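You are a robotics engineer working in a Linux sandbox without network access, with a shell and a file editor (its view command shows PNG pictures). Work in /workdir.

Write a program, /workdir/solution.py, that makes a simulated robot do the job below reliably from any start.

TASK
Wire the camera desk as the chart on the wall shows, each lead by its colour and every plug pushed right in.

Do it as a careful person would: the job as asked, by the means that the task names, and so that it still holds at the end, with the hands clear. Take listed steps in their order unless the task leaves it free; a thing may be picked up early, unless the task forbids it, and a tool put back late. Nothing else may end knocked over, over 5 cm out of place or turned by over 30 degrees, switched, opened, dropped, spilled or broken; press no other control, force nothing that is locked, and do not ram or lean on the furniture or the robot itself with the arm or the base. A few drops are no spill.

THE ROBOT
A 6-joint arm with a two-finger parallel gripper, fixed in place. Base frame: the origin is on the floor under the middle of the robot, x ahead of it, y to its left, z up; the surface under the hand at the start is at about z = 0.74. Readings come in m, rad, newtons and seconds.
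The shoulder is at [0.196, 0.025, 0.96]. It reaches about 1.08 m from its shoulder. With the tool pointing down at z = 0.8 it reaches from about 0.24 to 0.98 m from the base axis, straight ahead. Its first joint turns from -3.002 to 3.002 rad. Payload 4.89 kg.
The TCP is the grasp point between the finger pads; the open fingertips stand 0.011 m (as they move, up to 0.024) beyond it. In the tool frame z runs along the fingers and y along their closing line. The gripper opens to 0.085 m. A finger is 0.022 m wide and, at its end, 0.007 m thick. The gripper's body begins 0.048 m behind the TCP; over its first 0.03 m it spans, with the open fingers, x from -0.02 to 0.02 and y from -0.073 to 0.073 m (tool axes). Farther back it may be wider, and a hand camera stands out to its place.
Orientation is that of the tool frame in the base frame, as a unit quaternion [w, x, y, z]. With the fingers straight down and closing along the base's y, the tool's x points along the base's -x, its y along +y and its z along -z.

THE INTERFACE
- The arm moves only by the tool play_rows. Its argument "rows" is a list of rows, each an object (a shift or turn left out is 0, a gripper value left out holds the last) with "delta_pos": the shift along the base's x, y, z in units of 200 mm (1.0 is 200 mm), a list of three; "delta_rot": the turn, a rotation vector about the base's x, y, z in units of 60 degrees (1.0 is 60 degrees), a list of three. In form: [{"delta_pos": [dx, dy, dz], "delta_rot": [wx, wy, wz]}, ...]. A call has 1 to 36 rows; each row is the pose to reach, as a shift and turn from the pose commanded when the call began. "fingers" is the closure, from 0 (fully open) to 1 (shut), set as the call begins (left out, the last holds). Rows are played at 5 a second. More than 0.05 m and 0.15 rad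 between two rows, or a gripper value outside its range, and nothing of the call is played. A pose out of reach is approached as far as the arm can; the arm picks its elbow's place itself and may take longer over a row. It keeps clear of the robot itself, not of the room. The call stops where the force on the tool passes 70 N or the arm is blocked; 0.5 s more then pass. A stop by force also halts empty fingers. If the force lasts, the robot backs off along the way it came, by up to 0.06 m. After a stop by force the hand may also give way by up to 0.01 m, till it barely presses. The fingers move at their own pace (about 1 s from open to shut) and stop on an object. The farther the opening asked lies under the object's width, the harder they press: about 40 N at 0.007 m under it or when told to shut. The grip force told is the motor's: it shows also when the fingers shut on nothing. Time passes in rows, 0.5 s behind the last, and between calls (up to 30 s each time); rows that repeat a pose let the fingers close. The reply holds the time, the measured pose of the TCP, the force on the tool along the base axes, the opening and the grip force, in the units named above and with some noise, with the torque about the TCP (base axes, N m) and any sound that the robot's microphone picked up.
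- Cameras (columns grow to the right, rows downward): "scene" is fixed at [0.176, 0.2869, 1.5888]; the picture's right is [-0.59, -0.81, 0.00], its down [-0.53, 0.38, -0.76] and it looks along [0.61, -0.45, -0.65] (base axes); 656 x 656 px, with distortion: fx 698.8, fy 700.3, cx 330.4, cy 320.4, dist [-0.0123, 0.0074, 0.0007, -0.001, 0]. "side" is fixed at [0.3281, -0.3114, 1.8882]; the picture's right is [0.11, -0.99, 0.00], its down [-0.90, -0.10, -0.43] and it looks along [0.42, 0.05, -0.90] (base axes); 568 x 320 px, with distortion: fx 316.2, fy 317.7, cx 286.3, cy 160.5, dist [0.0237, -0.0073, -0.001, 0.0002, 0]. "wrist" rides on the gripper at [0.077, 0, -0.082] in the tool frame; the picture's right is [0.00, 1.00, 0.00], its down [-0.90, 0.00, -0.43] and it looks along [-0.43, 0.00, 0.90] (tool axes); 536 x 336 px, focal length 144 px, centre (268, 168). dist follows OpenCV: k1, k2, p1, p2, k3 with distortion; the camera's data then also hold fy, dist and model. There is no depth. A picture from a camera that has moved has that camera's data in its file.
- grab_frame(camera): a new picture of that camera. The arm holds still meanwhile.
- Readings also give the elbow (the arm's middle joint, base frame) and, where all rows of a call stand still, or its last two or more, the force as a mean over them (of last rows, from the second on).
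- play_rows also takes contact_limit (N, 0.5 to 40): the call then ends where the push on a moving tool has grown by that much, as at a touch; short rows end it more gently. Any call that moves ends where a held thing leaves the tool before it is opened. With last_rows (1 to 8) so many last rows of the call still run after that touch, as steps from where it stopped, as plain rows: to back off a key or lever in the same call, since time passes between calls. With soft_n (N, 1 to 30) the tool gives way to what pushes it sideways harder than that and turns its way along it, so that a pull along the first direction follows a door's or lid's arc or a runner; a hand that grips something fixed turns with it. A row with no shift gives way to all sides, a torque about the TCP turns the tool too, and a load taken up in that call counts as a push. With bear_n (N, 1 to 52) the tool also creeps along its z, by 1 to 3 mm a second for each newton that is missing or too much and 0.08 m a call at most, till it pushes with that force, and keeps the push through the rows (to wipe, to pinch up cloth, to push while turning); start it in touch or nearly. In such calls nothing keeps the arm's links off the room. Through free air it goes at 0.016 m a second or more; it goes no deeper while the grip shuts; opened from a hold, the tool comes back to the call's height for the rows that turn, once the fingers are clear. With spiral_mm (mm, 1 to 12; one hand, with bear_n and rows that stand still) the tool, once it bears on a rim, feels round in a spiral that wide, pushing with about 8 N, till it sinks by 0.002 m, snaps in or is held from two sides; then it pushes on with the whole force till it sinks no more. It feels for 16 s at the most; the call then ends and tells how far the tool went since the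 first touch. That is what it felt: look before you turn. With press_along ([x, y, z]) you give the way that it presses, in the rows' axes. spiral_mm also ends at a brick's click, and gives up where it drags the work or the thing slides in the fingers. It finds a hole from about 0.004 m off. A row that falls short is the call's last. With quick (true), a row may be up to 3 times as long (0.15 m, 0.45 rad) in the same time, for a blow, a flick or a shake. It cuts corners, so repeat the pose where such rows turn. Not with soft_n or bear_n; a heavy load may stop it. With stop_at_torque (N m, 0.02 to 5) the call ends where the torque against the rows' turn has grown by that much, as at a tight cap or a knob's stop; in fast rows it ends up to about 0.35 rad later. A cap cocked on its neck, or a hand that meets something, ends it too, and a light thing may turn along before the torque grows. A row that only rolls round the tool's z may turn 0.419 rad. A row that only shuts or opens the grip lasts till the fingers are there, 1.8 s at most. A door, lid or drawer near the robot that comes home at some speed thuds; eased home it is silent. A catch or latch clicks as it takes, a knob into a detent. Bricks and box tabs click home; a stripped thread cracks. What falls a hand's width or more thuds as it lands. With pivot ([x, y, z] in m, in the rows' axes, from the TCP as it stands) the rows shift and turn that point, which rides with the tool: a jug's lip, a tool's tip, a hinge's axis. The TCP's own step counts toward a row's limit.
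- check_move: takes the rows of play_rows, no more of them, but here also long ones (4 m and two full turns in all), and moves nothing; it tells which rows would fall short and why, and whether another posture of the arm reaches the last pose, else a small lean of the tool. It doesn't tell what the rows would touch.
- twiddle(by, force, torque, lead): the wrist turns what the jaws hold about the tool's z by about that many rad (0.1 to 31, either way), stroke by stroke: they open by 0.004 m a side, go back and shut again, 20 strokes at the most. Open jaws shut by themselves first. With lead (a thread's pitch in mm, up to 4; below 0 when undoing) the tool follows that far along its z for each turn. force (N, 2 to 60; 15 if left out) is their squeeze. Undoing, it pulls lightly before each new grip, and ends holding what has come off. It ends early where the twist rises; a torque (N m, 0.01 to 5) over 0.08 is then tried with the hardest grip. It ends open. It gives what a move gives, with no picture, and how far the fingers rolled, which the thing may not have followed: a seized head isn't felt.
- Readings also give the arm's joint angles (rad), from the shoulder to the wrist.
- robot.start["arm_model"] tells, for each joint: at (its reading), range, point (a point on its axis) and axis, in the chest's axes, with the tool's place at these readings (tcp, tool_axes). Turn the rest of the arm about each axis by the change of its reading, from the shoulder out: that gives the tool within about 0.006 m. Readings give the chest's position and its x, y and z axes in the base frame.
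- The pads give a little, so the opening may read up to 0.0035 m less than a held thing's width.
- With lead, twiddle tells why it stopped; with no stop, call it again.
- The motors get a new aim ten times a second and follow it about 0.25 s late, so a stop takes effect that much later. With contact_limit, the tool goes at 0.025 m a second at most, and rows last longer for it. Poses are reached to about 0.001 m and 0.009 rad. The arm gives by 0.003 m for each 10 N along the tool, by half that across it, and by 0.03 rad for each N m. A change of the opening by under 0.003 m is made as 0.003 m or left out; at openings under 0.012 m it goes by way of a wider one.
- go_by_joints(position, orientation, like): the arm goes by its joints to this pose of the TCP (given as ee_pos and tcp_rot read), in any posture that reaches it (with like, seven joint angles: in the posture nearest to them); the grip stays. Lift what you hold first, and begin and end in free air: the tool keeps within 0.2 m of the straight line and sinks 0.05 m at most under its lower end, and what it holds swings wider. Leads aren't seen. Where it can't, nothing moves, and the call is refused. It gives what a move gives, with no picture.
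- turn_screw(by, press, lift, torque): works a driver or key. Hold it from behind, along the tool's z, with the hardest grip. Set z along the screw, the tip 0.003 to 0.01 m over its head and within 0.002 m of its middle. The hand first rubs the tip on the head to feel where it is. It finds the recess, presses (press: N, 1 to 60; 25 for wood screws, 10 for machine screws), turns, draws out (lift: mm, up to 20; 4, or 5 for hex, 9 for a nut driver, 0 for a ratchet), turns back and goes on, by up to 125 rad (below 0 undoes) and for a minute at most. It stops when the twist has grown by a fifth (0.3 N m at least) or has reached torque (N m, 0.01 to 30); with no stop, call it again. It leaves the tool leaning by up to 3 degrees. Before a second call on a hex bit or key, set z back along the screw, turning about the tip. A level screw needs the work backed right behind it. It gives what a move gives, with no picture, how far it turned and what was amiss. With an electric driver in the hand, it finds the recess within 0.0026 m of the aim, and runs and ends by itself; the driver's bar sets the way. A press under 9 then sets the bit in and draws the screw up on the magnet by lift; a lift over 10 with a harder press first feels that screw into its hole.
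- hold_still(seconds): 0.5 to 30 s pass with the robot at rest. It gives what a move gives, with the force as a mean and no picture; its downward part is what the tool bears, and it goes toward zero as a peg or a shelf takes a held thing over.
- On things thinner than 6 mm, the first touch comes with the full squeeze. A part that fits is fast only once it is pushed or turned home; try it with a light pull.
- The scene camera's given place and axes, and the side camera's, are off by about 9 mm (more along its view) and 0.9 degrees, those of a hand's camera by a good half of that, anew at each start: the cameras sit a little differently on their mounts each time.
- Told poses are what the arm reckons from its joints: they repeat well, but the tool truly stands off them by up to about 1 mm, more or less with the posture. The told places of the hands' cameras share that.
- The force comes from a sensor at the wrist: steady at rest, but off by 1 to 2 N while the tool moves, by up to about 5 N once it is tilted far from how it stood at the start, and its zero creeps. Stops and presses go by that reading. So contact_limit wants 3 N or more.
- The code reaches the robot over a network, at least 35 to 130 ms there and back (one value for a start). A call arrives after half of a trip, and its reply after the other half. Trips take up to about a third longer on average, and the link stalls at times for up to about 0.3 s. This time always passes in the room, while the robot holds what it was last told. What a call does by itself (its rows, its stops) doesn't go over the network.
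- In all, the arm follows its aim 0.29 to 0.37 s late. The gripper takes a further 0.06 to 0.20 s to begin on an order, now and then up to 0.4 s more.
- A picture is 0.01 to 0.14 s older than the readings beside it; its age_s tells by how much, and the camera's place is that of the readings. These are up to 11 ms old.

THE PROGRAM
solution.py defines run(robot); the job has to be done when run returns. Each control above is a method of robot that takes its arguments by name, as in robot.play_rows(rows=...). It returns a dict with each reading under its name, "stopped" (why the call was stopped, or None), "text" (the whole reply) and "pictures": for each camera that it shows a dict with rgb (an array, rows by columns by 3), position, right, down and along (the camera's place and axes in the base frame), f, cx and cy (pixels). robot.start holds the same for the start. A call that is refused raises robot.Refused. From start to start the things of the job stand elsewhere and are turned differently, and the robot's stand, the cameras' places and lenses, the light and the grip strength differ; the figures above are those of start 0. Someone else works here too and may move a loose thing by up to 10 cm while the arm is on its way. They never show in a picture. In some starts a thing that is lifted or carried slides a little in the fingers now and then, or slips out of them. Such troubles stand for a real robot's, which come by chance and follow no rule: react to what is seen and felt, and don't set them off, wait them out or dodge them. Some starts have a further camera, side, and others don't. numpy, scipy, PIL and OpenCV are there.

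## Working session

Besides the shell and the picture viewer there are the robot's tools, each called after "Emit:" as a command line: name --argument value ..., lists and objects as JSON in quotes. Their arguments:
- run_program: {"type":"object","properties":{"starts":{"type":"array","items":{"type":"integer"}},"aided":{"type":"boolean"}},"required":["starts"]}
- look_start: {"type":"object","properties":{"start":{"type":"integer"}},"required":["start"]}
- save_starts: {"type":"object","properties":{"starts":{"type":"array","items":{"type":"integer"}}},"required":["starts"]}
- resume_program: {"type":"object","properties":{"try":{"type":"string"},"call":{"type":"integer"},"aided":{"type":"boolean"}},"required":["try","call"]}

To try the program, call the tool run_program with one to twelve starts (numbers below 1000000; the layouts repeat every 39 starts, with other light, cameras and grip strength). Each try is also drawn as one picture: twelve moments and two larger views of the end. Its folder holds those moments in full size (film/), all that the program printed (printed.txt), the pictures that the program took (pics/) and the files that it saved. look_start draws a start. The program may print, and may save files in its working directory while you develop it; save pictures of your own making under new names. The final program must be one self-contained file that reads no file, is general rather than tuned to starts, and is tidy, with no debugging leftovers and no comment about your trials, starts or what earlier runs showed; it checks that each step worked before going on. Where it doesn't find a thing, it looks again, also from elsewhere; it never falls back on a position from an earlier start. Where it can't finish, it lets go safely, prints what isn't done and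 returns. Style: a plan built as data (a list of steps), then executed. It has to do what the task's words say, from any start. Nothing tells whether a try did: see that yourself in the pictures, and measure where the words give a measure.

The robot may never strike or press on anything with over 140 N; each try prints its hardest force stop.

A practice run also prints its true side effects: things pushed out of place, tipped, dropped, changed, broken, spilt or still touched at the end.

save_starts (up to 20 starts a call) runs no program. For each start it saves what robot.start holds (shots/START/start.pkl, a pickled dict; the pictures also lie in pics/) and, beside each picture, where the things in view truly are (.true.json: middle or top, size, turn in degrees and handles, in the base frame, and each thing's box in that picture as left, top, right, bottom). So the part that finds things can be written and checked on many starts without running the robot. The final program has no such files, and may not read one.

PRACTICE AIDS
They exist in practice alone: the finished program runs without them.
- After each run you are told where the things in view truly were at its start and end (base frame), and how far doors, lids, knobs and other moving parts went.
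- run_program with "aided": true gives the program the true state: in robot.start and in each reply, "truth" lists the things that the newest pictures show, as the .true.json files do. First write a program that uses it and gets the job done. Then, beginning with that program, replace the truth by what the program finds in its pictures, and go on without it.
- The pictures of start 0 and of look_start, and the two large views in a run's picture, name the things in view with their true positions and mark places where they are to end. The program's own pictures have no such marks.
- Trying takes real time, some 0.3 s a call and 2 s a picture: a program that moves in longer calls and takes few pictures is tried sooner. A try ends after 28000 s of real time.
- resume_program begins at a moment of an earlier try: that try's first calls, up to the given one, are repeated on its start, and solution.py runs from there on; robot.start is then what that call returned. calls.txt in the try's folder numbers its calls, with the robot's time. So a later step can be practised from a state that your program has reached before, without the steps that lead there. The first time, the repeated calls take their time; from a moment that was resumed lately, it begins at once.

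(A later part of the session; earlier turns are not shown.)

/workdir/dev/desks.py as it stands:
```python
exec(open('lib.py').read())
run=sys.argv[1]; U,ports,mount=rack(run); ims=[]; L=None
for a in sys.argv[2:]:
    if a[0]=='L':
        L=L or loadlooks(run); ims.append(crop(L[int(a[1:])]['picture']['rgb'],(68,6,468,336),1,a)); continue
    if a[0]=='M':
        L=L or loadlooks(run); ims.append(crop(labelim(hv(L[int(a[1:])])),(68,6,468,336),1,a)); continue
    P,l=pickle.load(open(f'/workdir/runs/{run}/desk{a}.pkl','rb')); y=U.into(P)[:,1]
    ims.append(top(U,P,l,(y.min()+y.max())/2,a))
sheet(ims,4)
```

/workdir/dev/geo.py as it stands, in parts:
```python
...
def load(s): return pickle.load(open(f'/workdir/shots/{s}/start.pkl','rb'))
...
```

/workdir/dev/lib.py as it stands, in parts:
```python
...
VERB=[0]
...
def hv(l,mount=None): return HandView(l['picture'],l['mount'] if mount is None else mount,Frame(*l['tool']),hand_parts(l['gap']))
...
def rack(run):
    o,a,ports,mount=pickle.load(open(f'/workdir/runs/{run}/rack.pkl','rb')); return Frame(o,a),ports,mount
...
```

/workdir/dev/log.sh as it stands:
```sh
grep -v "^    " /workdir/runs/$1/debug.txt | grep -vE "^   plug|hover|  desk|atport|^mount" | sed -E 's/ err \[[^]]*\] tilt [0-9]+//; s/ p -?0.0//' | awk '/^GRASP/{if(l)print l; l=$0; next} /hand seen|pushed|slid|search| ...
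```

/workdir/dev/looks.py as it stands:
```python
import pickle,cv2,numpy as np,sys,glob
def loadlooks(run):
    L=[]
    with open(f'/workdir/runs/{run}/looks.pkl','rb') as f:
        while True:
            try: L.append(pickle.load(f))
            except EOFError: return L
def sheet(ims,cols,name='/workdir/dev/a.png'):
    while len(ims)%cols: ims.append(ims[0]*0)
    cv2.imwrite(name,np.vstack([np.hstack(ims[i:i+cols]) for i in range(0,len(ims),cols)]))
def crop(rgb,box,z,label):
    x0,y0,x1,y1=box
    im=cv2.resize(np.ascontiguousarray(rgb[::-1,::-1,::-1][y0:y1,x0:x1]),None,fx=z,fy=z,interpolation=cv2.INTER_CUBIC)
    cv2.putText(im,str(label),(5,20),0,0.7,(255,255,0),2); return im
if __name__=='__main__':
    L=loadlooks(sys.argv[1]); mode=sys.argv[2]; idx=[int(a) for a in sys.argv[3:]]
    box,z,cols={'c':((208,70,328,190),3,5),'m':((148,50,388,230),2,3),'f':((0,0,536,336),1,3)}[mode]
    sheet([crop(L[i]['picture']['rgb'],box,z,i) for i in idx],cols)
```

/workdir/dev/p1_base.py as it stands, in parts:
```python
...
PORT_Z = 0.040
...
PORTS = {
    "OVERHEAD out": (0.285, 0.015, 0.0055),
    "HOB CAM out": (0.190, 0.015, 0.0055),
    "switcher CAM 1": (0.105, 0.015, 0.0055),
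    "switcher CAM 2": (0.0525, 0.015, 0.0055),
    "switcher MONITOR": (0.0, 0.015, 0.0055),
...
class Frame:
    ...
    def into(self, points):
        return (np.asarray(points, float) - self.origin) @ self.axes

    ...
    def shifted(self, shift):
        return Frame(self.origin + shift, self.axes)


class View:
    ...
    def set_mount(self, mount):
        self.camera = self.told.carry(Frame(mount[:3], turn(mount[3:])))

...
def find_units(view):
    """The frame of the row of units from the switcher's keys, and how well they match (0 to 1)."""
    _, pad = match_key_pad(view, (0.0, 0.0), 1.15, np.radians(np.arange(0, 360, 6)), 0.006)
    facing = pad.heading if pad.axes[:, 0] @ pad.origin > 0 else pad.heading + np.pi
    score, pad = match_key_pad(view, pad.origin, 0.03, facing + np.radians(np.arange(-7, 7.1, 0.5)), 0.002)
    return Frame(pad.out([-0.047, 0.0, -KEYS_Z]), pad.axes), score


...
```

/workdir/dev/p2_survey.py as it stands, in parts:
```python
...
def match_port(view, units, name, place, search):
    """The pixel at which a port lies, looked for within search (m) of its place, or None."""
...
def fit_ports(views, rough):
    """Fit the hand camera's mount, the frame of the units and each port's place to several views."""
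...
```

Emit:
run_program --starts '[49,95,96,97,98,101,102,106,107,109,110,112]' --aided true

```text
start 49: the program ran to its end; ended at 814 s after 536 calls; force stops 0; side effects: none; picture: runs/013_start49/film.png
truly, at the start (base frame, m): red lead middle [0.672, 0.17, 0.743]; red plug middle [0.768, 0.233, 0.747], turned -76.0 degrees; red plug middle [0.787, 0.161, 0.747], turned -76.0 degrees; blue lead middle [0.606, -0.045, 0.744]; blue plug middle [0.698, 0.027, 0.747], turned -71.0 degrees; blue plug middle [0.722, -0.046, 0.748], turned -71.0 degrees; yellow lead middle [0.634, -0.11, 0.745]; yellow plug middle [0.746, -0.126, 0.747], turned -117.0 degrees; yellow plug middle [0.72, -0.186, 0.747], turned -113.0 degrees; green lead middle [0.654, -0.234, 0.744]; green plug middle [0.773, -0.279, 0.747], turned -129.0 degrees; green plug middle [0.725, -0.337, 0.747], turned -129.0 degrees; purple lead middle [0.688, -0.363, 0.743]; purple plug middle [0.804, -0.369, 0.747], turned -111.0 degrees; purple plug middle [0.776, -0.438, 0.747], turned -111.0 degrees
truly, at the end (base frame, m): red lead middle [0.721, 0.076, 0.763]; red plug middle [0.825, 0.165, 0.78], turned -90.0 degrees; red plug middle [0.825, -0.015, 0.78], turned -91.0 degrees; blue lead middle [0.72, -0.004, 0.758]; blue plug middle [0.826, 0.07, 0.78], turned -90.0 degrees; blue plug middle [0.825, -0.068, 0.779], turned -90.0 degrees; yellow lead middle [0.723, -0.215, 0.759]; yellow plug middle [0.825, -0.12, 0.78], turned -90.0 degrees; yellow plug middle [0.825, -0.31, 0.78], turned -90.0 degrees; green lead middle [0.729, -0.291, 0.764]; green plug middle [0.836, -0.173, 0.78], turned -90.0 degrees; green plug middle [0.836, -0.405, 0.78], turned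 -90.0 degrees; purple lead middle [0.737, -0.36, 0.764]; purple plug middle [0.825, -0.225, 0.78], turned -90.0 degrees; purple plug middle [0.825, -0.5, 0.78], turned -92.0 degrees
yellow lead, switcher MONITOR: the fingers shut to 0.0000 m; looking again
END {'tug': 7, 'TROUBLE': 1, 'search': 0, 'slid': 1} clock 813.8 filled 10 bad {'OVERHEAD out': (np.float64(-1.2), 0)}

start 95: the program ran to its end; ended at 563 s after 383 calls; force stops 0; side effects: none; picture: runs/013_start95/film.png
truly, at the start (base frame, m): red lead middle [0.588, 0.089, 0.743]; red plug middle [0.703, 0.105, 0.747], turned -101.0 degrees; red plug middle [0.689, 0.031, 0.747], turned -101.0 degrees; blue lead middle [0.638, -0.116, 0.743]; blue plug middle [0.72, -0.034, 0.747], turned -63.0 degrees; blue plug middle [0.753, -0.101, 0.747], turned -63.0 degrees; yellow lead middle [0.633, -0.259, 0.743]; yellow plug middle [0.718, -0.18, 0.747], turned -66.0 degrees; yellow plug middle [0.748, -0.249, 0.747], turned -65.0 degrees; green lead middle [0.591, -0.338, 0.745]; green plug middle [0.715, -0.32, 0.747], turned -96.0 degrees; green plug middle [0.706, -0.378, 0.747], turned -93.0 degrees; purple lead middle [0.505, -0.489, 0.743]; purple plug middle [0.612, -0.444, 0.747], turned -86.0 degrees; purple plug middle [0.617, -0.519, 0.747], turned -86.0 degrees
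truly, at the end (base frame, m): red lead middle [0.671, 0.025, 0.763]; red plug middle [0.775, 0.115, 0.78], turned -90.0 degrees; red plug middle [0.775, -0.065, 0.78], turned -90.0 degrees; blue lead middle [0.669, -0.049, 0.76]; blue plug middle [0.775, 0.02, 0.78], turned -90.0 degrees; blue plug middle [0.775, -0.117, 0.78], turned -91.0 degrees; yellow lead middle [0.673, -0.265, 0.76]; yellow plug middle [0.775, -0.17, 0.78], turned -90.0 degrees; yellow plug middle [0.775, -0.36, 0.78], turned -90.0 degrees; green lead middle [0.68, -0.34, 0.759]; green plug middle [0.786, -0.223, 0.78], turned -90.0 degrees; green plug middle [0.786, -0.455, 0.78], turned -90.0 degrees; purple lead middle [0.687, -0.412, 0.767]; purple plug middle [0.775, -0.275, 0.78], turned -89.0 degrees; purple plug middle [0.775, -0.55, 0.78], turned -92.0 degrees
END {'tug': 1, 'TROUBLE': 0, 'search': 0, 'slid': 0} clock 563.0 filled 10 bad {}

start 96: the program ran to its end; ended at 553 s after 360 calls; force stops 0; side effects: none; picture: runs/013_start96/film.png
truly, at the start (base frame, m): red lead middle [0.691, 0.163, 0.743]; red plug middle [0.801, 0.198, 0.747], turned -91.0 degrees; red plug middle [0.8, 0.123, 0.747], turned -91.0 degrees; blue lead middle [0.706, -0.072, 0.743]; blue plug middle [0.816, -0.036, 0.747], turned -91.0 degrees; blue plug middle [0.815, -0.111, 0.747], turned -91.0 degrees; yellow lead middle [0.643, -0.227, 0.743]; yellow plug middle [0.748, -0.178, 0.747], turned -84.0 degrees; yellow plug middle [0.756, -0.252, 0.747], turned -84.0 degrees; green lead middle [0.653, -0.414, 0.743]; green plug middle [0.758, -0.345, 0.747], turned -74.0 degrees; green plug middle [0.779, -0.417, 0.747], turned -74.0 degrees; purple lead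 middle [0.657, -0.556, 0.743]; purple plug middle [0.754, -0.491, 0.747], turned -75.0 degrees; purple plug middle [0.773, -0.563, 0.747], turned -75.0 degrees
truly, at the end (base frame, m): red lead middle [0.721, 0.025, 0.762]; red plug middle [0.825, 0.115, 0.78], turned -90.0 degrees; red plug middle [0.825, -0.065, 0.779], turned -90.0 degrees; blue lead middle [0.719, -0.049, 0.761]; blue plug middle [0.825, 0.019, 0.78], turned -89.0 degrees; blue plug middle [0.825, -0.117, 0.781], turned -92.0 degrees; yellow lead middle [0.723, -0.265, 0.759]; yellow plug middle [0.825, -0.171, 0.78], turned -90.0 degrees; yellow plug middle [0.825, -0.36, 0.78], turned -91.0 degrees; green lead middle [0.729, -0.339, 0.763]; green plug middle [0.836, -0.223, 0.78], turned -90.0 degrees; green plug middle [0.836, -0.455, 0.78], turned -90.0 degrees; purple lead middle [0.737, -0.413, 0.767]; purple plug middle [0.825, -0.276, 0.78], turned -89.0 degrees; purple plug middle [0.825, -0.55, 0.78], turned -90.0 degrees
END {'tug': 1, 'TROUBLE': 0, 'search': 1, 'slid': 0} clock 552.9 filled 10 bad {}

start 97: the program ran to its end; ended at 582 s after 380 calls; force stops 0; side effects: none; picture: runs/013_start97/film.png
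truly, at the start (base frame, m): red lead middle [0.532, -0.064, 0.743]; red plug middle [0.628, 0.0, 0.747], turned -75.0 degrees; red plug middle [0.647, -0.072, 0.747], turned -75.0 degrees; blue lead middle [0.509, -0.183, 0.743]; blue plug middle [0.617, -0.142, 0.747], turned -88.0 degrees; blue plug middle [0.619, -0.217, 0.747], turned -88.0 degrees; yellow lead middle [0.597, -0.453, 0.743]; yellow plug middle [0.694, -0.382, 0.747], turned -75.0 degrees; yellow plug middle [0.714, -0.455, 0.747], turned -75.0 degrees; green lead middle [0.444, -0.387, 0.743]; green plug middle [0.555, -0.327, 0.747], turned -79.0 degrees; green plug middle [0.57, -0.4, 0.747], turned -79.0 degrees; purple lead middle [0.536, -0.622, 0.743]; purple plug middle [0.648, -0.591, 0.747], turned -93.0 degrees; purple plug middle [0.644, -0.666, 0.747], turned -93.0 degrees
truly, at the end (base frame, m): red lead middle [0.621, -0.075, 0.763]; red plug middle [0.725, 0.015, 0.78], turned -89.0 degrees; red plug middle [0.725, -0.165, 0.78], turned -91.0 degrees; blue lead middle [0.619, -0.148, 0.76]; blue plug middle [0.726, -0.08, 0.78], turned -90.0 degrees; blue plug middle [0.726, -0.217, 0.78], turned -90.0 degrees; yellow lead middle [0.626, -0.388, 0.763]; yellow plug middle [0.725, -0.27, 0.78], turned -90.0 degrees; yellow plug middle [0.725, -0.46, 0.78], turned -90.0 degrees; green lead middle [0.631, -0.427, 0.766]; green plug middle [0.736, -0.323, 0.78], turned -90.0 degrees; green plug middle [0.736, -0.555, 0.78], turned -90.0 degrees; purple lead middle [0.636, -0.512, 0.77]; purple plug middle [0.725, -0.375, 0.78], turned -89.0 degrees; purple plug middle [0.725, -0.65, 0.78], turned -91.0 degrees
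END {'tug': 1, 'TROUBLE': 0, 'search': 0, 'slid': 0} clock 582.3 filled 10 bad {}

start 98: the program ran to its end; ended at 720 s after 471 calls; force stops 0; side effects: none; picture: runs/013_start98/film.png
truly, at the start (base frame, m): red lead middle [0.566, 0.183, 0.743]; red plug middle [0.681, 0.17, 0.747], turned -115.0 degrees; red plug middle [0.649, 0.102, 0.747], turned -115.0 degrees; blue lead middle [0.62, 0.024, 0.743]; blue plug middle [0.729, 0.062, 0.747], turned -90.0 degrees; blue plug middle [0.729, -0.013, 0.747], turned -90.0 degrees; yellow lead middle [0.623, -0.237, 0.743]; yellow plug middle [0.71, -0.161, 0.747], turned -68.0 degrees; yellow plug middle [0.739, -0.23, 0.747], turned -68.0 degrees; green lead middle [0.586, -0.289, 0.745]; green plug middle [0.71, -0.288, 0.747], turned -106.0 degrees; green plug middle [0.693, -0.361, 0.747], turned -108.0 degrees; purple lead middle [0.623, -0.42, 0.743]; purple plug middle [0.74, -0.414, 0.747], turned -105.0 degrees; purple plug middle [0.718, -0.485, 0.747], turned -106.0 degrees
truly, at the end (base frame, m): red lead middle [0.671, 0.075, 0.763]; red plug middle [0.775, 0.165, 0.78], turned -90.0 degrees; red plug middle [0.775, -0.015, 0.78], turned -90.0 degrees; blue lead middle [0.669, 0.0, 0.76]; blue plug middle [0.775, 0.07, 0.78], turned -90.0 degrees; blue plug middle [0.775, -0.068, 0.78], turned -90.0 degrees; yellow lead middle [0.673, -0.215, 0.76]; yellow plug middle [0.775, -0.121, 0.78], turned -89.0 degrees; yellow plug middle [0.775, -0.31, 0.78], turned -91.0 degrees; green lead middle [0.679, -0.289, 0.763]; green plug middle [0.786, -0.173, 0.78], turned -90.0 degrees; green plug middle [0.786, -0.405, 0.78], turned -90.0 degrees; purple lead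 middle [0.687, -0.362, 0.767]; purple plug middle [0.775, -0.226, 0.78], turned -89.0 degrees; purple plug middle [0.775, -0.5, 0.78], turned -90.0 degrees
END {'tug': 4, 'TROUBLE': 0, 'search': 0, 'slid': 0} clock 719.5 filled 10 bad {}

start 101: the program ran to its end; ended at 714 s after 488 calls; force stops 0; side effects: none; picture: runs/013_start101/film.png
truly, at the start (base frame, m): red lead middle [0.591, 0.028, 0.743]; red plug middle [0.692, 0.085, 0.747], turned -79.0 degrees; red plug middle [0.705, 0.011, 0.747], turned -79.0 degrees; blue lead middle [0.619, -0.175, 0.743]; blue plug middle [0.691, -0.085, 0.747], turned -58.0 degrees; blue plug middle [0.731, -0.148, 0.747], turned -58.0 degrees; yellow lead middle [0.609, -0.201, 0.746]; yellow plug middle [0.726, -0.235, 0.748], turned -122.0 degrees; yellow plug middle [0.679, -0.282, 0.747], turned -117.0 degrees; green lead middle [0.621, -0.425, 0.743]; green plug middle [0.739, -0.382, 0.747], turned -87.0 degrees; green plug middle [0.743, -0.456, 0.747], turned -87.0 degrees; purple lead middle [0.636, -0.55, 0.743]; purple plug middle [0.751, -0.536, 0.747], turned -102.0 degrees; purple plug middle [0.736, -0.609, 0.747], turned -102.0 degrees
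truly, at the end (base frame, m): red lead middle [0.721, -0.024, 0.763]; red plug middle [0.825, 0.065, 0.78], turned -90.0 degrees; red plug middle [0.825, -0.115, 0.78], turned -91.0 degrees; blue lead middle [0.719, -0.1, 0.76]; blue plug middle [0.825, -0.03, 0.78], turned -90.0 degrees; blue plug middle [0.825, -0.168, 0.78], turned -90.0 degrees; yellow lead middle [0.723, -0.315, 0.759]; yellow plug middle [0.825, -0.22, 0.78], turned -90.0 degrees; yellow plug middle [0.825, -0.41, 0.78], turned -90.0 degrees; green lead middle [0.729, -0.389, 0.763]; green plug middle [0.836, -0.273, 0.78], turned -90.0 degrees; green plug middle [0.836, -0.505, 0.78], turned -90.0 degrees; purple lead middle [0.737, -0.463, 0.767]; purple plug middle [0.825, -0.326, 0.78], turned -89.0 degrees; purple plug middle [0.825, -0.6, 0.78], turned -91.0 degrees
red lead, switcher CAM 1: something lay under the fingers; looking again
red lead, switcher CAM 1: something lay under the fingers; looking again
red lead, switcher CAM 1: something lay under the fingers; looking again
red lead, switcher CAM 1: something lay under the fingers; looking again
red lead, switcher CAM 1: something lay under the fingers; looking again
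END {'tug': 3, 'TROUBLE': 5, 'search': 0, 'slid': 0} clock 714.0 filled 10 bad {}

start 102: the program ran to its end; ended at 619 s after 389 calls; force stops 0; side effects: none; picture: runs/013_start102/film.png
truly, at the start (base frame, m): red lead middle [0.492, -0.069, 0.743]; red plug middle [0.597, -0.019, 0.747], turned -84.0 degrees; red plug middle [0.605, -0.094, 0.747], turned -84.0 degrees; blue lead middle [0.563, -0.203, 0.743]; blue plug middle [0.676, -0.177, 0.747], turned -96.0 degrees; blue plug middle [0.667, -0.252, 0.747], turned -96.0 degrees; yellow lead middle [0.514, -0.379, 0.745]; yellow plug middle [0.609, -0.313, 0.747], turned -73.0 degrees; yellow plug middle [0.631, -0.388, 0.747], turned -77.0 degrees; green lead middle [0.565, -0.442, 0.743]; green plug middle [0.69, -0.442, 0.747], turned -108.0 degrees; green plug middle [0.668, -0.514, 0.747], turned -107.0 degrees; purple lead middle [0.51, -0.636, 0.743]; purple plug middle [0.621, -0.603, 0.747], turned -92.0 degrees; purple plug middle [0.618, -0.678, 0.747], turned -92.0 degrees
truly, at the end (base frame, m): red lead middle [0.621, -0.126, 0.762]; red plug middle [0.725, -0.035, 0.78], turned -89.0 degrees; red plug middle [0.725, -0.215, 0.78], turned -90.0 degrees; blue lead middle [0.619, -0.198, 0.761]; blue plug middle [0.725, -0.13, 0.78], turned -90.0 degrees; blue plug middle [0.725, -0.267, 0.78], turned -91.0 degrees; yellow lead middle [0.623, -0.414, 0.759]; yellow plug middle [0.725, -0.32, 0.78], turned -89.0 degrees; yellow plug middle [0.725, -0.509, 0.78], turned -92.0 degrees; green lead middle [0.63, -0.49, 0.76]; green plug middle [0.736, -0.373, 0.78], turned -90.0 degrees; green plug middle [0.736, -0.605, 0.78], turned -90.0 degrees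; purple lead middle [0.637, -0.562, 0.767]; purple plug middle [0.725, -0.425, 0.78], turned -89.0 degrees; purple plug middle [0.725, -0.7, 0.78], turned -92.0 degrees
END {'tug': 2, 'TROUBLE': 0, 'search': 0, 'slid': 0} clock 619.1 filled 10 bad {}

start 106: the program ran to its end; ended at 130 s after 109 calls; force stops 0; side effects: none; picture: runs/013_start106/film.png
truly, at the start (base frame, m): red lead middle [0.546, 0.064, 0.745]; red plug middle [0.642, 0.134, 0.747], turned -72.0 degrees; red plug middle [0.662, 0.054, 0.748], turned -76.0 degrees; blue lead middle [0.588, -0.041, 0.743]; blue plug middle [0.698, -0.032, 0.747], turned -106.0 degrees; blue plug middle [0.69, -0.105, 0.747], turned -105.0 degrees; yellow lead middle [0.588, -0.172, 0.743]; yellow plug middle [0.703, -0.194, 0.747], turned -119.0 degrees; yellow plug middle [0.665, -0.256, 0.747], turned -119.0 degrees; green lead middle [0.577, -0.413, 0.743]; green plug middle [0.684, -0.348, 0.747], turned -76.0 degrees; green plug middle [0.702, -0.421, 0.747], turned -76.0 degrees; purple lead middle [0.601, -0.551, 0.743]; purple plug middle [0.713, -0.522, 0.747], turned -94.0 degrees; purple plug middle [0.708, -0.597, 0.747], turned -94.0 degrees
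truly, at the end (base frame, m): red lead middle [0.546, 0.064, 0.745]; red plug middle [0.642, 0.134, 0.747], turned -72.0 degrees; red plug middle [0.662, 0.054, 0.748], turned -76.0 degrees; blue lead middle [0.588, -0.041, 0.743]; blue plug middle [0.698, -0.032, 0.747], turned -106.0 degrees; blue plug middle [0.69, -0.105, 0.747], turned -105.0 degrees; yellow lead middle [0.588, -0.172, 0.743]; yellow plug middle [0.703, -0.194, 0.747], turned -119.0 degrees; yellow plug middle [0.665, -0.256, 0.747], turned -119.0 degrees; green lead middle [0.577, -0.413, 0.743]; green plug middle [0.684, -0.348, 0.747], turned -76.0 degrees; green plug middle [0.702, -0.421, 0.747], turned -76.0 degrees; purple lead middle [0.601, -0.551, 0.743]; purple plug middle [0.713, -0.522, 0.747], turned -94.0 degrees; purple plug middle [0.708, -0.597, 0.747], turned -94.0 degrees
too few ports in sight; looking again
too few ports in sight; looking again
too few ports in sight; looking again
Not done: find the ports (they were not all seen). No lead is plugged in.

start 107: the program ran to its end; ended at 504 s after 328 calls; force stops 0; side effects: none; picture: runs/013_start107/film.png
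truly, at the start (base frame, m): red lead middle [0.556, 0.118, 0.743]; red plug middle [0.672, 0.114, 0.747], turned -111.0 degrees; red plug middle [0.646, 0.044, 0.747], turned -111.0 degrees; blue lead middle [0.552, -0.057, 0.743]; blue plug middle [0.663, -0.023, 0.747], turned -92.0 degrees; blue plug middle [0.66, -0.098, 0.747], turned -92.0 degrees; yellow lead middle [0.52, -0.256, 0.746]; yellow plug middle [0.617, -0.19, 0.747], turned -72.0 degrees; yellow plug middle [0.633, -0.26, 0.748], turned -72.0 degrees; green lead middle [0.531, -0.327, 0.743]; green plug middle [0.656, -0.352, 0.747], turned -118.0 degrees; green plug middle [0.618, -0.416, 0.747], turned -118.0 degrees; purple lead middle [0.527, -0.569, 0.743]; purple plug middle [0.639, -0.539, 0.747], turned -94.0 degrees; purple plug middle [0.633, -0.614, 0.747], turned -94.0 degrees
truly, at the end (base frame, m): red lead middle [0.621, -0.025, 0.763]; red plug middle [0.725, 0.065, 0.78], turned -90.0 degrees; red plug middle [0.725, -0.115, 0.78], turned -91.0 degrees; blue lead middle [0.619, -0.099, 0.76]; blue plug middle [0.725, -0.03, 0.78], turned -90.0 degrees; blue plug middle [0.725, -0.168, 0.78], turned -90.0 degrees; yellow lead middle [0.623, -0.315, 0.76]; yellow plug middle [0.725, -0.22, 0.78], turned -89.0 degrees; yellow plug middle [0.725, -0.41, 0.78], turned -91.0 degrees; green lead middle [0.63, -0.39, 0.76]; green plug middle [0.736, -0.273, 0.78], turned -89.0 degrees; green plug middle [0.736, -0.505, 0.78], turned -90.0 degrees; purple lead middle [0.637, -0.463, 0.767]; purple plug middle [0.725, -0.326, 0.78], turned -89.0 degrees; purple plug middle [0.725, -0.6, 0.78], turned -91.0 degrees
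END {'tug': 0, 'TROUBLE': 0, 'search': 0, 'slid': 0} clock 504.3 filled 10 bad {}

start 109: the program ran to its end; ended at 778 s after 484 calls; force stops 0; side effects: none; picture: runs/013_start109/film.png
truly, at the start (base frame, m): red lead middle [0.562, 0.061, 0.743]; red plug middle [0.672, 0.097, 0.747], turned -91.0 degrees; red plug middle [0.671, 0.022, 0.747], turned -91.0 degrees; blue lead middle [0.588, -0.083, 0.743]; blue plug middle [0.691, -0.03, 0.747], turned -82.0 degrees; blue plug middle [0.702, -0.104, 0.747], turned -82.0 degrees; yellow lead middle [0.579, -0.22, 0.743]; yellow plug middle [0.692, -0.194, 0.747], turned -96.0 degrees; yellow plug middle [0.684, -0.269, 0.747], turned -96.0 degrees; green lead middle [0.566, -0.374, 0.743]; green plug middle [0.686, -0.335, 0.747], turned -89.0 degrees; green plug middle [0.687, -0.41, 0.747], turned -89.0 degrees; purple lead middle [0.596, -0.528, 0.743]; purple plug middle [0.712, -0.524, 0.747], turned -107.0 degrees; purple plug middle [0.691, -0.595, 0.747], turned -107.0 degrees
truly, at the end (base frame, m): red lead middle [0.671, -0.025, 0.763]; red plug middle [0.775, 0.065, 0.78], turned -89.0 degrees; red plug middle [0.775, -0.115, 0.78], turned -90.0 degrees; blue lead middle [0.669, -0.099, 0.76]; blue plug middle [0.775, -0.03, 0.78], turned -90.0 degrees; blue plug middle [0.775, -0.168, 0.78], turned -90.0 degrees; yellow lead middle [0.673, -0.315, 0.759]; yellow plug middle [0.775, -0.221, 0.78], turned -89.0 degrees; yellow plug middle [0.775, -0.41, 0.78], turned -90.0 degrees; green lead middle [0.68, -0.39, 0.759]; green plug middle [0.786, -0.273, 0.78], turned -90.0 degrees; green plug middle [0.786, -0.505, 0.78], turned -90.0 degrees; purple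 lead middle [0.687, -0.463, 0.766]; purple plug middle [0.775, -0.326, 0.78], turned -89.0 degrees; purple plug middle [0.775, -0.6, 0.78], turned -90.0 degrees
yellow lead, MONITOR in: the plug did not go in; looking again
purple lead, RECORDER in: the plug did not go in; looking again
END {'tug': 2, 'TROUBLE': 2, 'search': 20, 'slid': 0} clock 778.1 filled 10 bad {}

start 110: the program ran to its end; ended at 1303 s after 869 calls; force stops 0; side effects: none; picture: runs/013_start110/film.png
truly, at the start (base frame, m): red lead middle [0.668, 0.127, 0.743]; red plug middle [0.784, 0.137, 0.747], turned -104.0 degrees; red plug middle [0.765, 0.064, 0.747], turned -104.0 degrees; blue lead middle [0.552, -0.111, 0.743]; blue plug middle [0.661, -0.071, 0.747], turned -89.0 degrees; blue plug middle [0.663, -0.146, 0.747], turned -88.0 degrees; yellow lead middle [0.579, -0.276, 0.747]; yellow plug middle [0.683, -0.222, 0.747], turned -82.0 degrees; yellow plug middle [0.69, -0.294, 0.747], turned -81.0 degrees; green lead middle [0.606, -0.383, 0.745]; green plug middle [0.722, -0.339, 0.747], turned -88.0 degrees; green plug middle [0.729, -0.412, 0.747], turned -84.0 degrees; purple lead middle [0.599, -0.547, 0.743]; purple plug middle [0.7, -0.491, 0.747], turned -79.0 degrees; purple plug middle [0.714, -0.564, 0.747], turned -79.0 degrees
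truly, at the end (base frame, m): red lead middle [0.671, -0.025, 0.763]; red plug middle [0.775, 0.065, 0.78], turned -90.0 degrees; red plug middle [0.775, -0.115, 0.78], turned -91.0 degrees; blue lead middle [0.669, -0.098, 0.76]; blue plug middle [0.775, -0.03, 0.78], turned -90.0 degrees; blue plug middle [0.775, -0.167, 0.78], turned -90.0 degrees; yellow lead middle [0.675, -0.314, 0.759]; yellow plug middle [0.775, -0.22, 0.78], turned -89.0 degrees; yellow plug middle [0.775, -0.41, 0.78], turned -90.0 degrees; green lead middle [0.68, -0.389, 0.763]; green plug middle [0.786, -0.273, 0.78], turned -90.0 degrees; green plug middle [0.786, -0.505, 0.78], turned -90.0 degrees; purple lead middle [0.687, -0.463, 0.767]; purple plug middle [0.775, -0.326, 0.78], turned -89.0 degrees; purple plug middle [0.775, -0.6, 0.78], turned -91.0 degrees
yellow lead, MONITOR in: the fingers shut to 0.0269 m; looking again
yellow lead, MONITOR in: the fingers shut to 0.0269 m; looking again
yellow lead, MONITOR in: the fingers shut to 0.0269 m; looking again
yellow lead, MONITOR in: the fingers shut to 0.0269 m; looking again
Not done: plug the yellow lead into MONITOR in (the plug is not in).
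green lead, switcher MIC: the green plug cannot be got at; looking again
green lead, switcher MIC: the green plug cannot be got at; looking again
green lead, switcher MIC: the green plug cannot be got at; looking again
green lead, switcher MIC: the green plug cannot be got at; looking again
END {'tug': 13, 'TROUBLE': 8, 'search': 0, 'slid': 0} clock 1303.2 filled 10 bad {}

start 112: the program ran to its end; ended at 560 s after 374 calls; force stops 0; side effects: none; picture: runs/013_start112/film.png
truly, at the start (base frame, m): red lead middle [0.519, 0.012, 0.743]; red plug middle [0.62, 0.069, 0.747], turned -80.0 degrees; red plug middle [0.633, -0.005, 0.747], turned -80.0 degrees; blue lead middle [0.637, -0.049, 0.743]; blue plug middle [0.754, -0.003, 0.747], turned -115.0 degrees; blue plug middle [0.722, -0.072, 0.747], turned -115.0 degrees; yellow lead middle [0.596, -0.247, 0.743]; yellow plug middle [0.7, -0.196, 0.747], turned -83.0 degrees; yellow plug middle [0.71, -0.27, 0.747], turned -83.0 degrees; green lead middle [0.617, -0.458, 0.743]; green plug middle [0.724, -0.393, 0.747], turned -76.0 degrees; green plug middle [0.743, -0.465, 0.747], turned -76.0 degrees; purple lead middle [0.557, -0.605, 0.743]; purple plug middle [0.652, -0.537, 0.747], turned -73.0 degrees; purple plug middle [0.673, -0.609, 0.747], turned -73.0 degrees
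truly, at the end (base frame, m): red lead middle [0.672, -0.025, 0.762]; red plug middle [0.775, 0.065, 0.78], turned -89.0 degrees; red plug middle [0.775, -0.115, 0.78], turned -90.0 degrees; blue lead middle [0.682, -0.138, 0.761]; blue plug middle [0.775, -0.03, 0.78], turned -90.0 degrees; blue plug middle [0.776, -0.168, 0.78], turned -90.0 degrees; yellow lead middle [0.673, -0.315, 0.759]; yellow plug middle [0.775, -0.22, 0.78], turned -90.0 degrees; yellow plug middle [0.775, -0.41, 0.78], turned -90.0 degrees; green lead middle [0.679, -0.389, 0.763]; green plug middle [0.786, -0.273, 0.78], turned -90.0 degrees; green plug middle [0.786, -0.505, 0.78], turned -90.0 degrees; purple lead middle [0.687, -0.463, 0.767]; purple plug middle [0.775, -0.326, 0.78], turned -89.0 degrees; purple plug middle [0.775, -0.6, 0.78], turned -91.0 degrees
END {'tug': 1, 'TROUBLE': 0, 'search': 0, 'slid': 0} clock 559.6 filled 10 bad {}
```

```bash
cd /workdir/dev; head -12 ../runs/013_start106/debug.txt | cut -c1-200; python3 looks.py 013_start106 f 2 4 6 7 9 12; cp a.png b.png; H=1 bash log.sh 013_start109 420 | grep -E "yellow|purple"; grep ^mount ../runs/013_start109/debug.txt
```

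```text
    t5.2 at [ 542.9 -177.6 1009.7] err [-0.1 -0.2 -0.3] [ 1. -3.  5.] F [-0.2, 0.2, 0.4] gap 0.0851 fin=0.01 
    look 0
    t8.8 at [ 415.6   58.6 1100.2] err [-0.4  0.5  0.2] [-0. -2. -6.] F [0.4, -1.0, -0.5] gap 0.0851  
    t10.0 at [ 416.6   58.4 1100.3] err [0.6 0.3 0.3] [2. 8. 4.] F [-0.5, -0.6, -0.2] gap 0.0851  
    t15.4 at [ 542.4 -177.8 1009.8] err [-0.6 -0.4 -0.2] [-5. -3. -0.] F [-0.2, -0.5, 0.8] gap 0.0851 fin=0.01 
    look 1
    t18.9 at [ 415.5   57.9 1100.1] err [-0.5 -0.2  0.1] [-0. -4. -6.] F [-0.2, 0.0, -0.1] gap 0.0851  
    t21.0 at [ 393.  -148.6 1100. ] err [ 0.1 -0.2  0. ] [-0.  6.  5.] F [-0.3, -0.1, 0.6] gap 0.0851  
    t26.0 at [ 543.1 -177.1 1010.3] err [0.1 0.3 0.3] [ 8. -3. -2.] F [-1.0, 0.4, 0.3] gap 0.0851 fin=0.01 
    look 2
    t29.5 at [ 416.1   58.1 1099.6] err [ 0.1 -0.  -0.4] [-2. -2.  0.] F [0.1, -0.2, -0.1] gap 0.0851  
    t30.6 at [ 416.2   57.9 1099.6] err [ 0.2 -0.2 -0.4] [-0. -2.  0.] F [0.1, -0.5, -0.2] gap 0.0851  
yellow MONITOR [-84.2 24.6 7.] h -6 L15 o34 | [0.7 0. 0.] -0.5 f0.84 T[1.2 -0.9 0.9] 0.0 | [0.9 0. -0.4] 1.2 f0.92 T[-0.3 -0.2 0.9] 0.5 | D-0.0 
green COOK MIC out [-99. -189.5 7.] h 1 L15 o27 | tug purple AHEAD spot=[-71.7 -305.3 7.] width=0.021 shift=[-25.4 -24.1 0.]
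yellow MONITOR in [-63.2 -80.6 7.] h -18 L15 o34 | [0.8 0. -0.2] -0.9 f0.84 T[1.4 -0.4 0.9] -0.0 | [-2. 0. -0.4] 3.8 f0.71 T[2.1 -0.6 -1.3] 10.1 | S-0.0091 | S-0.01 | S-0.0114 | S-0.0117 | S-0.0115 | S-0.0116 | S-0.0089 | S-0.0089 | S-0.0093 | S-0.0113 | D-0.0113 snapped=False [-11.3 -0.4 -3.3] | TROUBLE the plug did not go in
yellow MONITOR in [-61.3 -80.5 7.] h -18 L15 o34 | [0.6 0. -0.3] -0.6 f0.8 T[0.9 -0.7 0.9] 0.0 | [0.6 0. -0.] 1.1 f0.84 T[0.1 -0. 1.9] 1.0 | D-0.0 
purple RECORD [-88.2 -332. 7.] h -20 L15 o34 | [0.6 0. -0.4] -0.7 f0.84 T[0.5 -0.7 0.9] 0.0 | [1.1 0. -0.3] 1.4 f0.84 T[-0.1 -0.7 1.6] 0.7 | D-0.0001 
purple RECORDER in [-96.6 -341. 7.] h -61 L15 o34 | [0.9 0. 0.6] -0.1 f0.8 T[2. -1. 0.9] -0.0 | [-0.9 -0. 0.7] 2.8 f0.91 T[0.1 -0.3 1.6] 4.4 | S-0.0104 | S-0.0064 | S-0.0098 | S-0.0099 | S-0.0098 | S-0.0099 | S-0.0099 | S-0.01 | S-0.01 | S-0.0091 | D-0.0091 snapped=False [-9.1 -1.5 -1.9] | TROUBLE the plug did not go in
purple RECORDER in [-95.9 -340. 7.] h -58 L15 o34 | [0.6 0. 0.3] -0.0 f0.8 T[1.6 -1.4 0.9] -0.0 | [1. 0. -0.4] -0.0 f0.84 T[0.5 -0.7 1.] 0.0 | D-0.0009 
mount [ 2.6 -0.2  1.8 -4.7 -0.5  1.9] units [ 0.7915 -0.219   0.7391] 0.04 [4 6 6 6 5 7 7 7 5 3]
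```

View /workdir/dev/b.png

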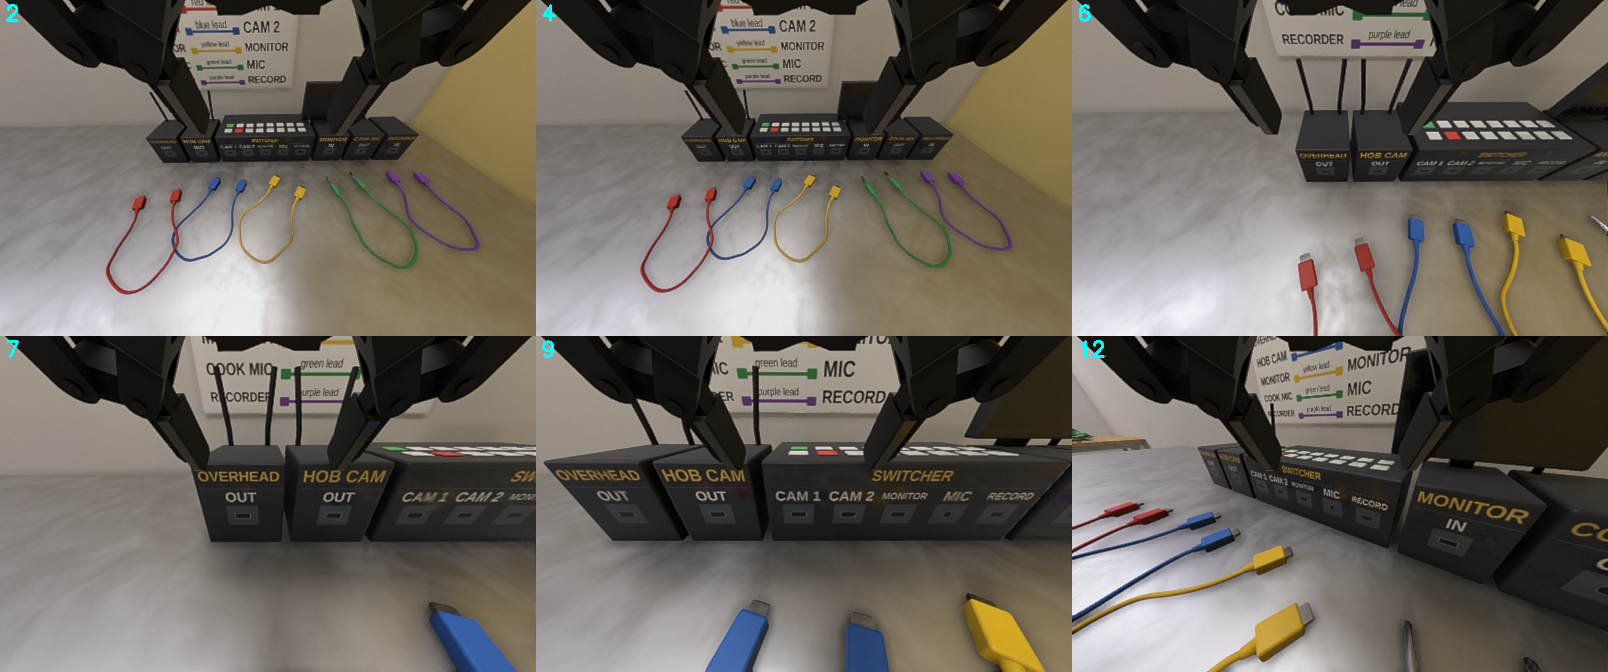

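```bash
cd /workdir/dev; cat > t28.py <<'EOF'
exec(open('lib.py').read())
import glob
L=loadlooks('013_start106')
for i in range(5):
    U,s=find_units(hv(L[i])); print(i,U.origin,np.degrees(U.heading).round(1),round(s,3))
views=[hv(l) for l in L[5:17]]
for r in sorted(glob.glob('../runs/01[123]*')):
    run=r[8:]
    try: T,ports,mount=rack(run)
    except Exception: continue
    import pickle
    l=pickle.load(open(r+'/looks.pkl','rb')); U,s=find_units(hv(l)); print(run,(T.into(U.origin)*1000).round(0),np.degrees(U.heading-T.heading).round(1),round(s,2),(mount*1000).round(0))
EOF
python3 t28.py
```

```text
0 [ 0.813  -0.1716  0.74  ] -0.5 0.795
1 [ 0.813  -0.1716  0.74  ] -0.5 0.792
2 [ 0.811  -0.1724  0.74  ] 0.5 0.798
3 [ 0.811  -0.1724  0.74  ] 0.5 0.791
4 [ 0.811  -0.1716  0.74  ] -0.5 0.805
011_start1 [ 5. -1. -2.] -1.0 0.93 [ 3.  1.  1. -1. -4. -5.]
011_start14 [-6. -5. -2.] -0.5 0.96 [ 2.  4.  2. -7.  9. -6.]
011_start26 [ 5. -2. -0.] -1.1 0.93 [-1.  2. 10. -3.  5. -6.]
011_start35 [ 1.  0. -1.] -0.4 0.92 [ 2.  1. -0. -1. -2. -1.]
011_start4 [ 4. -2. -0.] -0.5 0.96 [-2. -4. -3. -3. 10. -7.]
011_start6 [-14.   3.   2.] -0.1 0.97 [-1.  6.  1. -1. -3. -1.]
012_start44 [ 13. -10.  -0.] -1.0 0.91 [ 8. -3.  6.  0.  3. -7.]
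012_start48 [14. 11. -0.] -0.5 0.92 [ -3.  -2.   3.   2. -16.  -1.]
012_start49 [11.  4. -1.] 0.5 0.92 [-4. -3. -4.  2.  3.  1.]
012_start51 [-3. -2. -1.] 0.0 0.95 [ 1. -1. -7. -3.  3.  5.]
012_start52 [-4. -2. -1.] -0.0 0.95 [-1.  1. -5. -4.  4. -5.]
012_start54 [15.  1. -2.] -0.9 0.87 [ 0. -1.  9.  3. -3. -3.]
012_start55 [ 7.  8. -1.] 0.5 0.93 [-4.  4.  5.  6. -8.  1.]
012_start61 [17.  5. -1.] -0.5 0.89 [-0. -1.  0.  9. -5.  3.]
012_start64 [ 5.  1. -1.] 0.1 0.95 [  1.  -5. -18.  -1.  -1.  -1.]
012_start72 [ 1.  5. -0.] -0.5 0.95 [ 0.  1. -1.  1. -7. -1.]
013_start101 [-17.  -3.  -1.] 0.0 0.89 [  2.   2.  -3. -15.   3.  -5.]
013_start102 [10. -7. -2.] 0.5 0.95 [ 7. -1. -1.  0. -0. -1.]
013_start107 [15.  2. -2.] -1.0 0.93 [ 2. -4. -2.  1. -8. -7.]
013_start109 [-3. -1.  1.] 0.5 0.91 [ 3. -0.  2. -5. -1.  2.]
013_start110 [ 6. -7. -2.] -1.5 0.96 [ 6. -3.  1. -6.  2. -9.]
013_start112 [ 1.  1. -2.] 1.5 0.93 [-3.  2.  3. -3.  3. 10.]
013_start49 [9. 3. 0.] 0.6 0.91 [-4. -4. -4.  1.  3.  1.]
013_start95 [-1. -3. -1.] -0.5 0.95 [-1.  1. 10. -8.  6. -5.]
013_start96 [ 5.  3. -0.] -1.5 0.96 [  0.   0.  -3.   4.  -8. -12.]
013_start97 [3. 0. 0.] -0.5 0.9 [ 2.  1. -1.  5. -1. -3.]
013_start98 [10.  2. -1.] -0.6 0.94 [-1. -3.  2. -4. -2. -2.]
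```

```bash
cd /workdir/dev; cat > t29.py <<'EOF'
exec(open('lib.py').read())
L=loadlooks('013_start106')
U,s=find_units(hv(L[4]))
views=[hv(l) for l in L[5:17]]
names=list(PORTS); nominal=np.array([[0.0, PORTS[name][0], PORT_Z] for name in names])
for dx in (0,-0.01,-0.02,-0.03):
    W=U.shifted(np.array([dx,0,0]))
    print(dx,[sum(match_port(v,W,n,p,0.022) is not None for n,p in zip(names,nominal)) for v in views])
    VERB[0]=0
    try:
        m,u,p=fit_ports(views,W); print(m*1000,u.origin)
    except Trouble as t: print(t)
    for v in views: v.set_mount(np.zeros(6))
EOF
python3 t29.py
```

```text
0 [0, 0, 0, 0, 0, 0, 0, 0, 0, 0, 0, 0]
too few ports in sight
-0.01 [0, 0, 0, 1, 0, 0, 0, 2, 0, 0, 1, 1]
too few ports in sight
-0.02 [3, 0, 4, 2, 7, 8, 7, 3, 0, 6, 4, 3]
[ 0.5201 -0.4764 14.6729  7.4338  3.2458 -0.8687] [ 0.7916 -0.1699  0.7404]
-0.03 [3, 0, 4, 2, 7, 8, 7, 3, 0, 6, 4, 3]
[ 0.52   -0.4777 14.6726  7.4288  3.2462 -0.8689] [ 0.7916 -0.1699  0.7404]
```

```bash
cd /workdir/dev; bash log.sh 013_start101 200 | head -14;  grep -B7 "something lay" ../runs/013_start101/debug.txt | grep -E "con=6|look" | cut -c1-170; echo; bash log.sh 013_start110 200 | tail -n +6; grep -E "^  desk|GRASP" ../runs/013_start110/debug.txt | awk '/desk/{d=$2} /GRASP/{printf "%s:%s ", d, $2}'
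```

```text
 plan cost=0.2547 order=R1 B1 B2 R2 Y1 G1 G2 Y2 P1 P2
red OVERHEAD out [-134.4 308.1 7.] h 11 L15 o34 | D0.0002 
 plan cost=1.2547 order=B2 R2 B1 Y1 G1 G2 Y2 P1 P2
blue CAM 2 [-96.7 80.7 7.] h 32 L15 o34 | tug yellow AHEAD spot=[-109.1 -18.7 7.] width=0.021 shift=[29.8 -18.4 0.]
blue CAM 2 [-96.7 80.7 7.] h 32 L15 o34 | D0.0003 
red CAM 1 [-76.8 200.3 7.] h -17 L15 o28 | TROUBLE something lay under the fingers
red CAM 1 [-76.9 200.3 7.] h -17 BLOCKED | tug red spot=[-84.5 202.7 7.] width=0.021 shift=[18.5 7.7 0.] | TROUBLE something lay under the fingers
red CAM 1 [-70.2 195.6 7.] h -23 L15 o28 | TROUBLE something lay under the fingers
red CAM 1 [-67.1 195.1 7.] h -24 L15 o28 | TROUBLE something lay under the fingers
red CAM 1 [-65.7 195.4 7.] h -24 L25 o28 | TROUBLE something lay under the fingers
red CAM 1 [-65.6 195.2 7.] h -24 L15 o34 | D0.0001 
blue HOB CAM out [-107.3 192.7 7.] h 45 L15 o34 | D0.0001 
yellow MONITOR [-76.2 -47.6 7.] h -62 p -10.5 L15 o34 | D0.0003 
green MIC [-96.4 -161. 7.] h 3 L15 o27 | tug yellow AHEAD spot=[-131. -109.3 7.] width=0.021 shift=[49.6 -6.1 0.]
    look 58
    t196.1 at [-98.3 207.5  34.2] err [-1.4  0.9  7. ] [0. 4. 1.] F [0.1, -0.6, 2.0] gap 0.0274 con=6.00 ['stopped in row 19: TOUCH']
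    look 70
    t230.9 at [-83.9 202.5  31.8] err [ 0.6 -0.1  6.6] [ 4. -1.  4.] F [-0.3, 0.6, 1.4] gap 0.0328 con=6.00 ['stopped in row 19: TOUCH']
    look 77
    t254.2 at [-89.4 204.5  33.8] err [0.2 0.6 6.6] [ 3. -1. -2.] F [-0.6, 0.5, 2.9] gap 0.0274 con=6.00 ['stopped in row 19: TOUCH']
    look 84
    t278.1 at [-86.4 203.7  33.9] err [0.  0.1 6.7] [-3. -0.  3.] F [-0.2, -0.7, 2.3] gap 0.0284 con=6.00 ['stopped in row 19: TOUCH']
    look 91
    t301.5 at [-96.9 208.6  38.6] err [-5.5  2.1 11. ] [-2. -2. -2.] F [-1.2, -0.7, 0.7] gap 0.0281 con=6.00 ['stopped in row 18: TOUCH']

yellow MONITOR [-91.9 0.3 7.] h 8 L15 o34 | D0.0006 
 plan cost=2.1723 order=G2 Y2 G1 P1 P2
green COOK MIC out [-56.1 -192.9 7.] h -7 L15 o27 | tug purple AHEAD spot=[-82.7 -268.6 7.] width=0.021 shift=[11.4 33.1 0.]
green COOK MIC out [-56.3 -192.8 7.] h -7 L15 o27 | D0.0017 
yellow MONITOR in [-42.5 -97.7 7.] h 11 BLOCKED | tug yellow spot=[-186.3 -116.1 10.7] width=0.005 shift=[9.8 33.6 0.]
yellow MONITOR in [-34.2 -90.5 7.] h 17 BLOCKED | tug yellow spot=[-176. -116.9 12.] width=0.005 shift=[-7.7 49.4 0.]
yellow MONITOR in [-36.5 -74.3 7.] h 28 BLOCKED | tug yellow spot=[-171.7 -119.7 11.4] width=0.005 shift=[-23.4 127.9 0.]
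yellow MONITOR in [-37. -30.2 7.] h 41 BLOCKED | tug yellow spot=[-171.9 -101.8 9.6] width=0.005 shift=[-2. 75. 0.]
yellow MONITOR in [-25.2 -25.1 7.] h 36 BLOCKED | tug yellow spot=[-152.5 -95.7 9.7] width=0.005 shift=[-18.7 7.1 0.]
yellow MONITOR in [-32.3 -40. 7.] h 29 BLOCKED | tug yellow spot=[-179.6 -86.3 10.2] width=0.005 shift=[4.4 49.8 0.]
yellow MONITOR in [-22.3 -39.9 7.] h 30 BLOCKED | tug yellow spot=[-192.5 -68.8 7.8] width=0.005 shift=[49. 56.8 0.]
yellow MONITOR in [-11.4 -50.6 7.] h 24 BLOCKED | tug yellow spot=[-188.6 -53.5 8.9] width=0.005 shift=[61.4 43. 0.]
yellow MONITOR in [-10.2 -47. 7.] h 25 L20 o34 | TROUBLE the fingers shut to 0.0269 m
yellow MONITOR in [-11.7 -44.1 7.] h 28 L25 o34 | TROUBLE the fingers shut to 0.0269 m
yellow MONITOR in [-13.5 -40.6 7.] h 30 BLOCKED | tug yellow spot=[-27.3 -48.5 7.] width=0.021 shift=[-98.5 17.7 0.] | TROUBLE the fingers shut to 0.0269 m
yellow MONITOR in [-15.4 -37.4 7.] h 32 L20 o34 | TROUBLE the fingers shut to 0.0269 m
green MIC [-40. -63.7 7.] h 27 BLOCKED | TROUBLE the green plug cannot be got at
green MIC [-39.9 -63.8 7.2] h 27 p -2.9 BLOCKED | TROUBLE the green plug cannot be got at
green MIC [-39.7 -63.7 7.] h 27 BLOCKED | TROUBLE the green plug cannot be got at
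green MIC [-39.6 -63.7 7.] h 27 BLOCKED | TROUBLE the green plug cannot be got at
green MIC [-39.6 -63.8 7.] h 27 BLOCKED | tug green spot=[-156.5 -127.5 3.7] width=0.005 shift=[-17.9 -128.8 0.]
green MIC [-60.5 -194.2 7.] h -33 BLOCKED | tug green spot=[-166.5 -155.1 3.5] width=0.005 shift=[-55.2 -117.7 0.]
green MIC [-101.5 -233.4 7.] h 12 L45 o27 | tug purple AHEAD spot=[-120.2 -267.3 6.3] width=0.005 shift=[-79.4 -60.8 0.]
green MIC [-105.7 -230.9 7.] h 16 L20 o27 | D0.0013 
purple RECORD [-136.1 -304.7 7.] h 16 L15 o34 | D0.0015 
purple RECORDER in [-88.2 -333.2 7.] h -56 L15 o34 | D0.0002 
yellow MONITOR in [-46.9 -233.1 7.] h -42 L15 o34 | D0.0004 
3:blue 5:red 7:red 9:blue 11:yellow 15:green 18:green 20:yellow 23:yellow 26:yellow 29:yellow 32:yellow 35:yellow 38:yellow 41:yellow 44:yellow 46:yellow 48:yellow 51:yellow 53:green 56:green 59:green 62:green 65:green 68:green 71:green 74:green 76:purple 78:purple 82:yellow 
```

```bash
cd /workdir/dev; python3 desks.py 013_start110 3 18 20 26 32 41 48 53; cp a.png b.png; python3 desks.py 013_start101 L58 L70 L77 L91; python3 -c "
import cv2,numpy as np
a=cv2.imread('a.png');b=cv2.imread('b.png');cv2.imwrite('a.png',np.vstack([b,a]))"
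```

```text
(no output)
```

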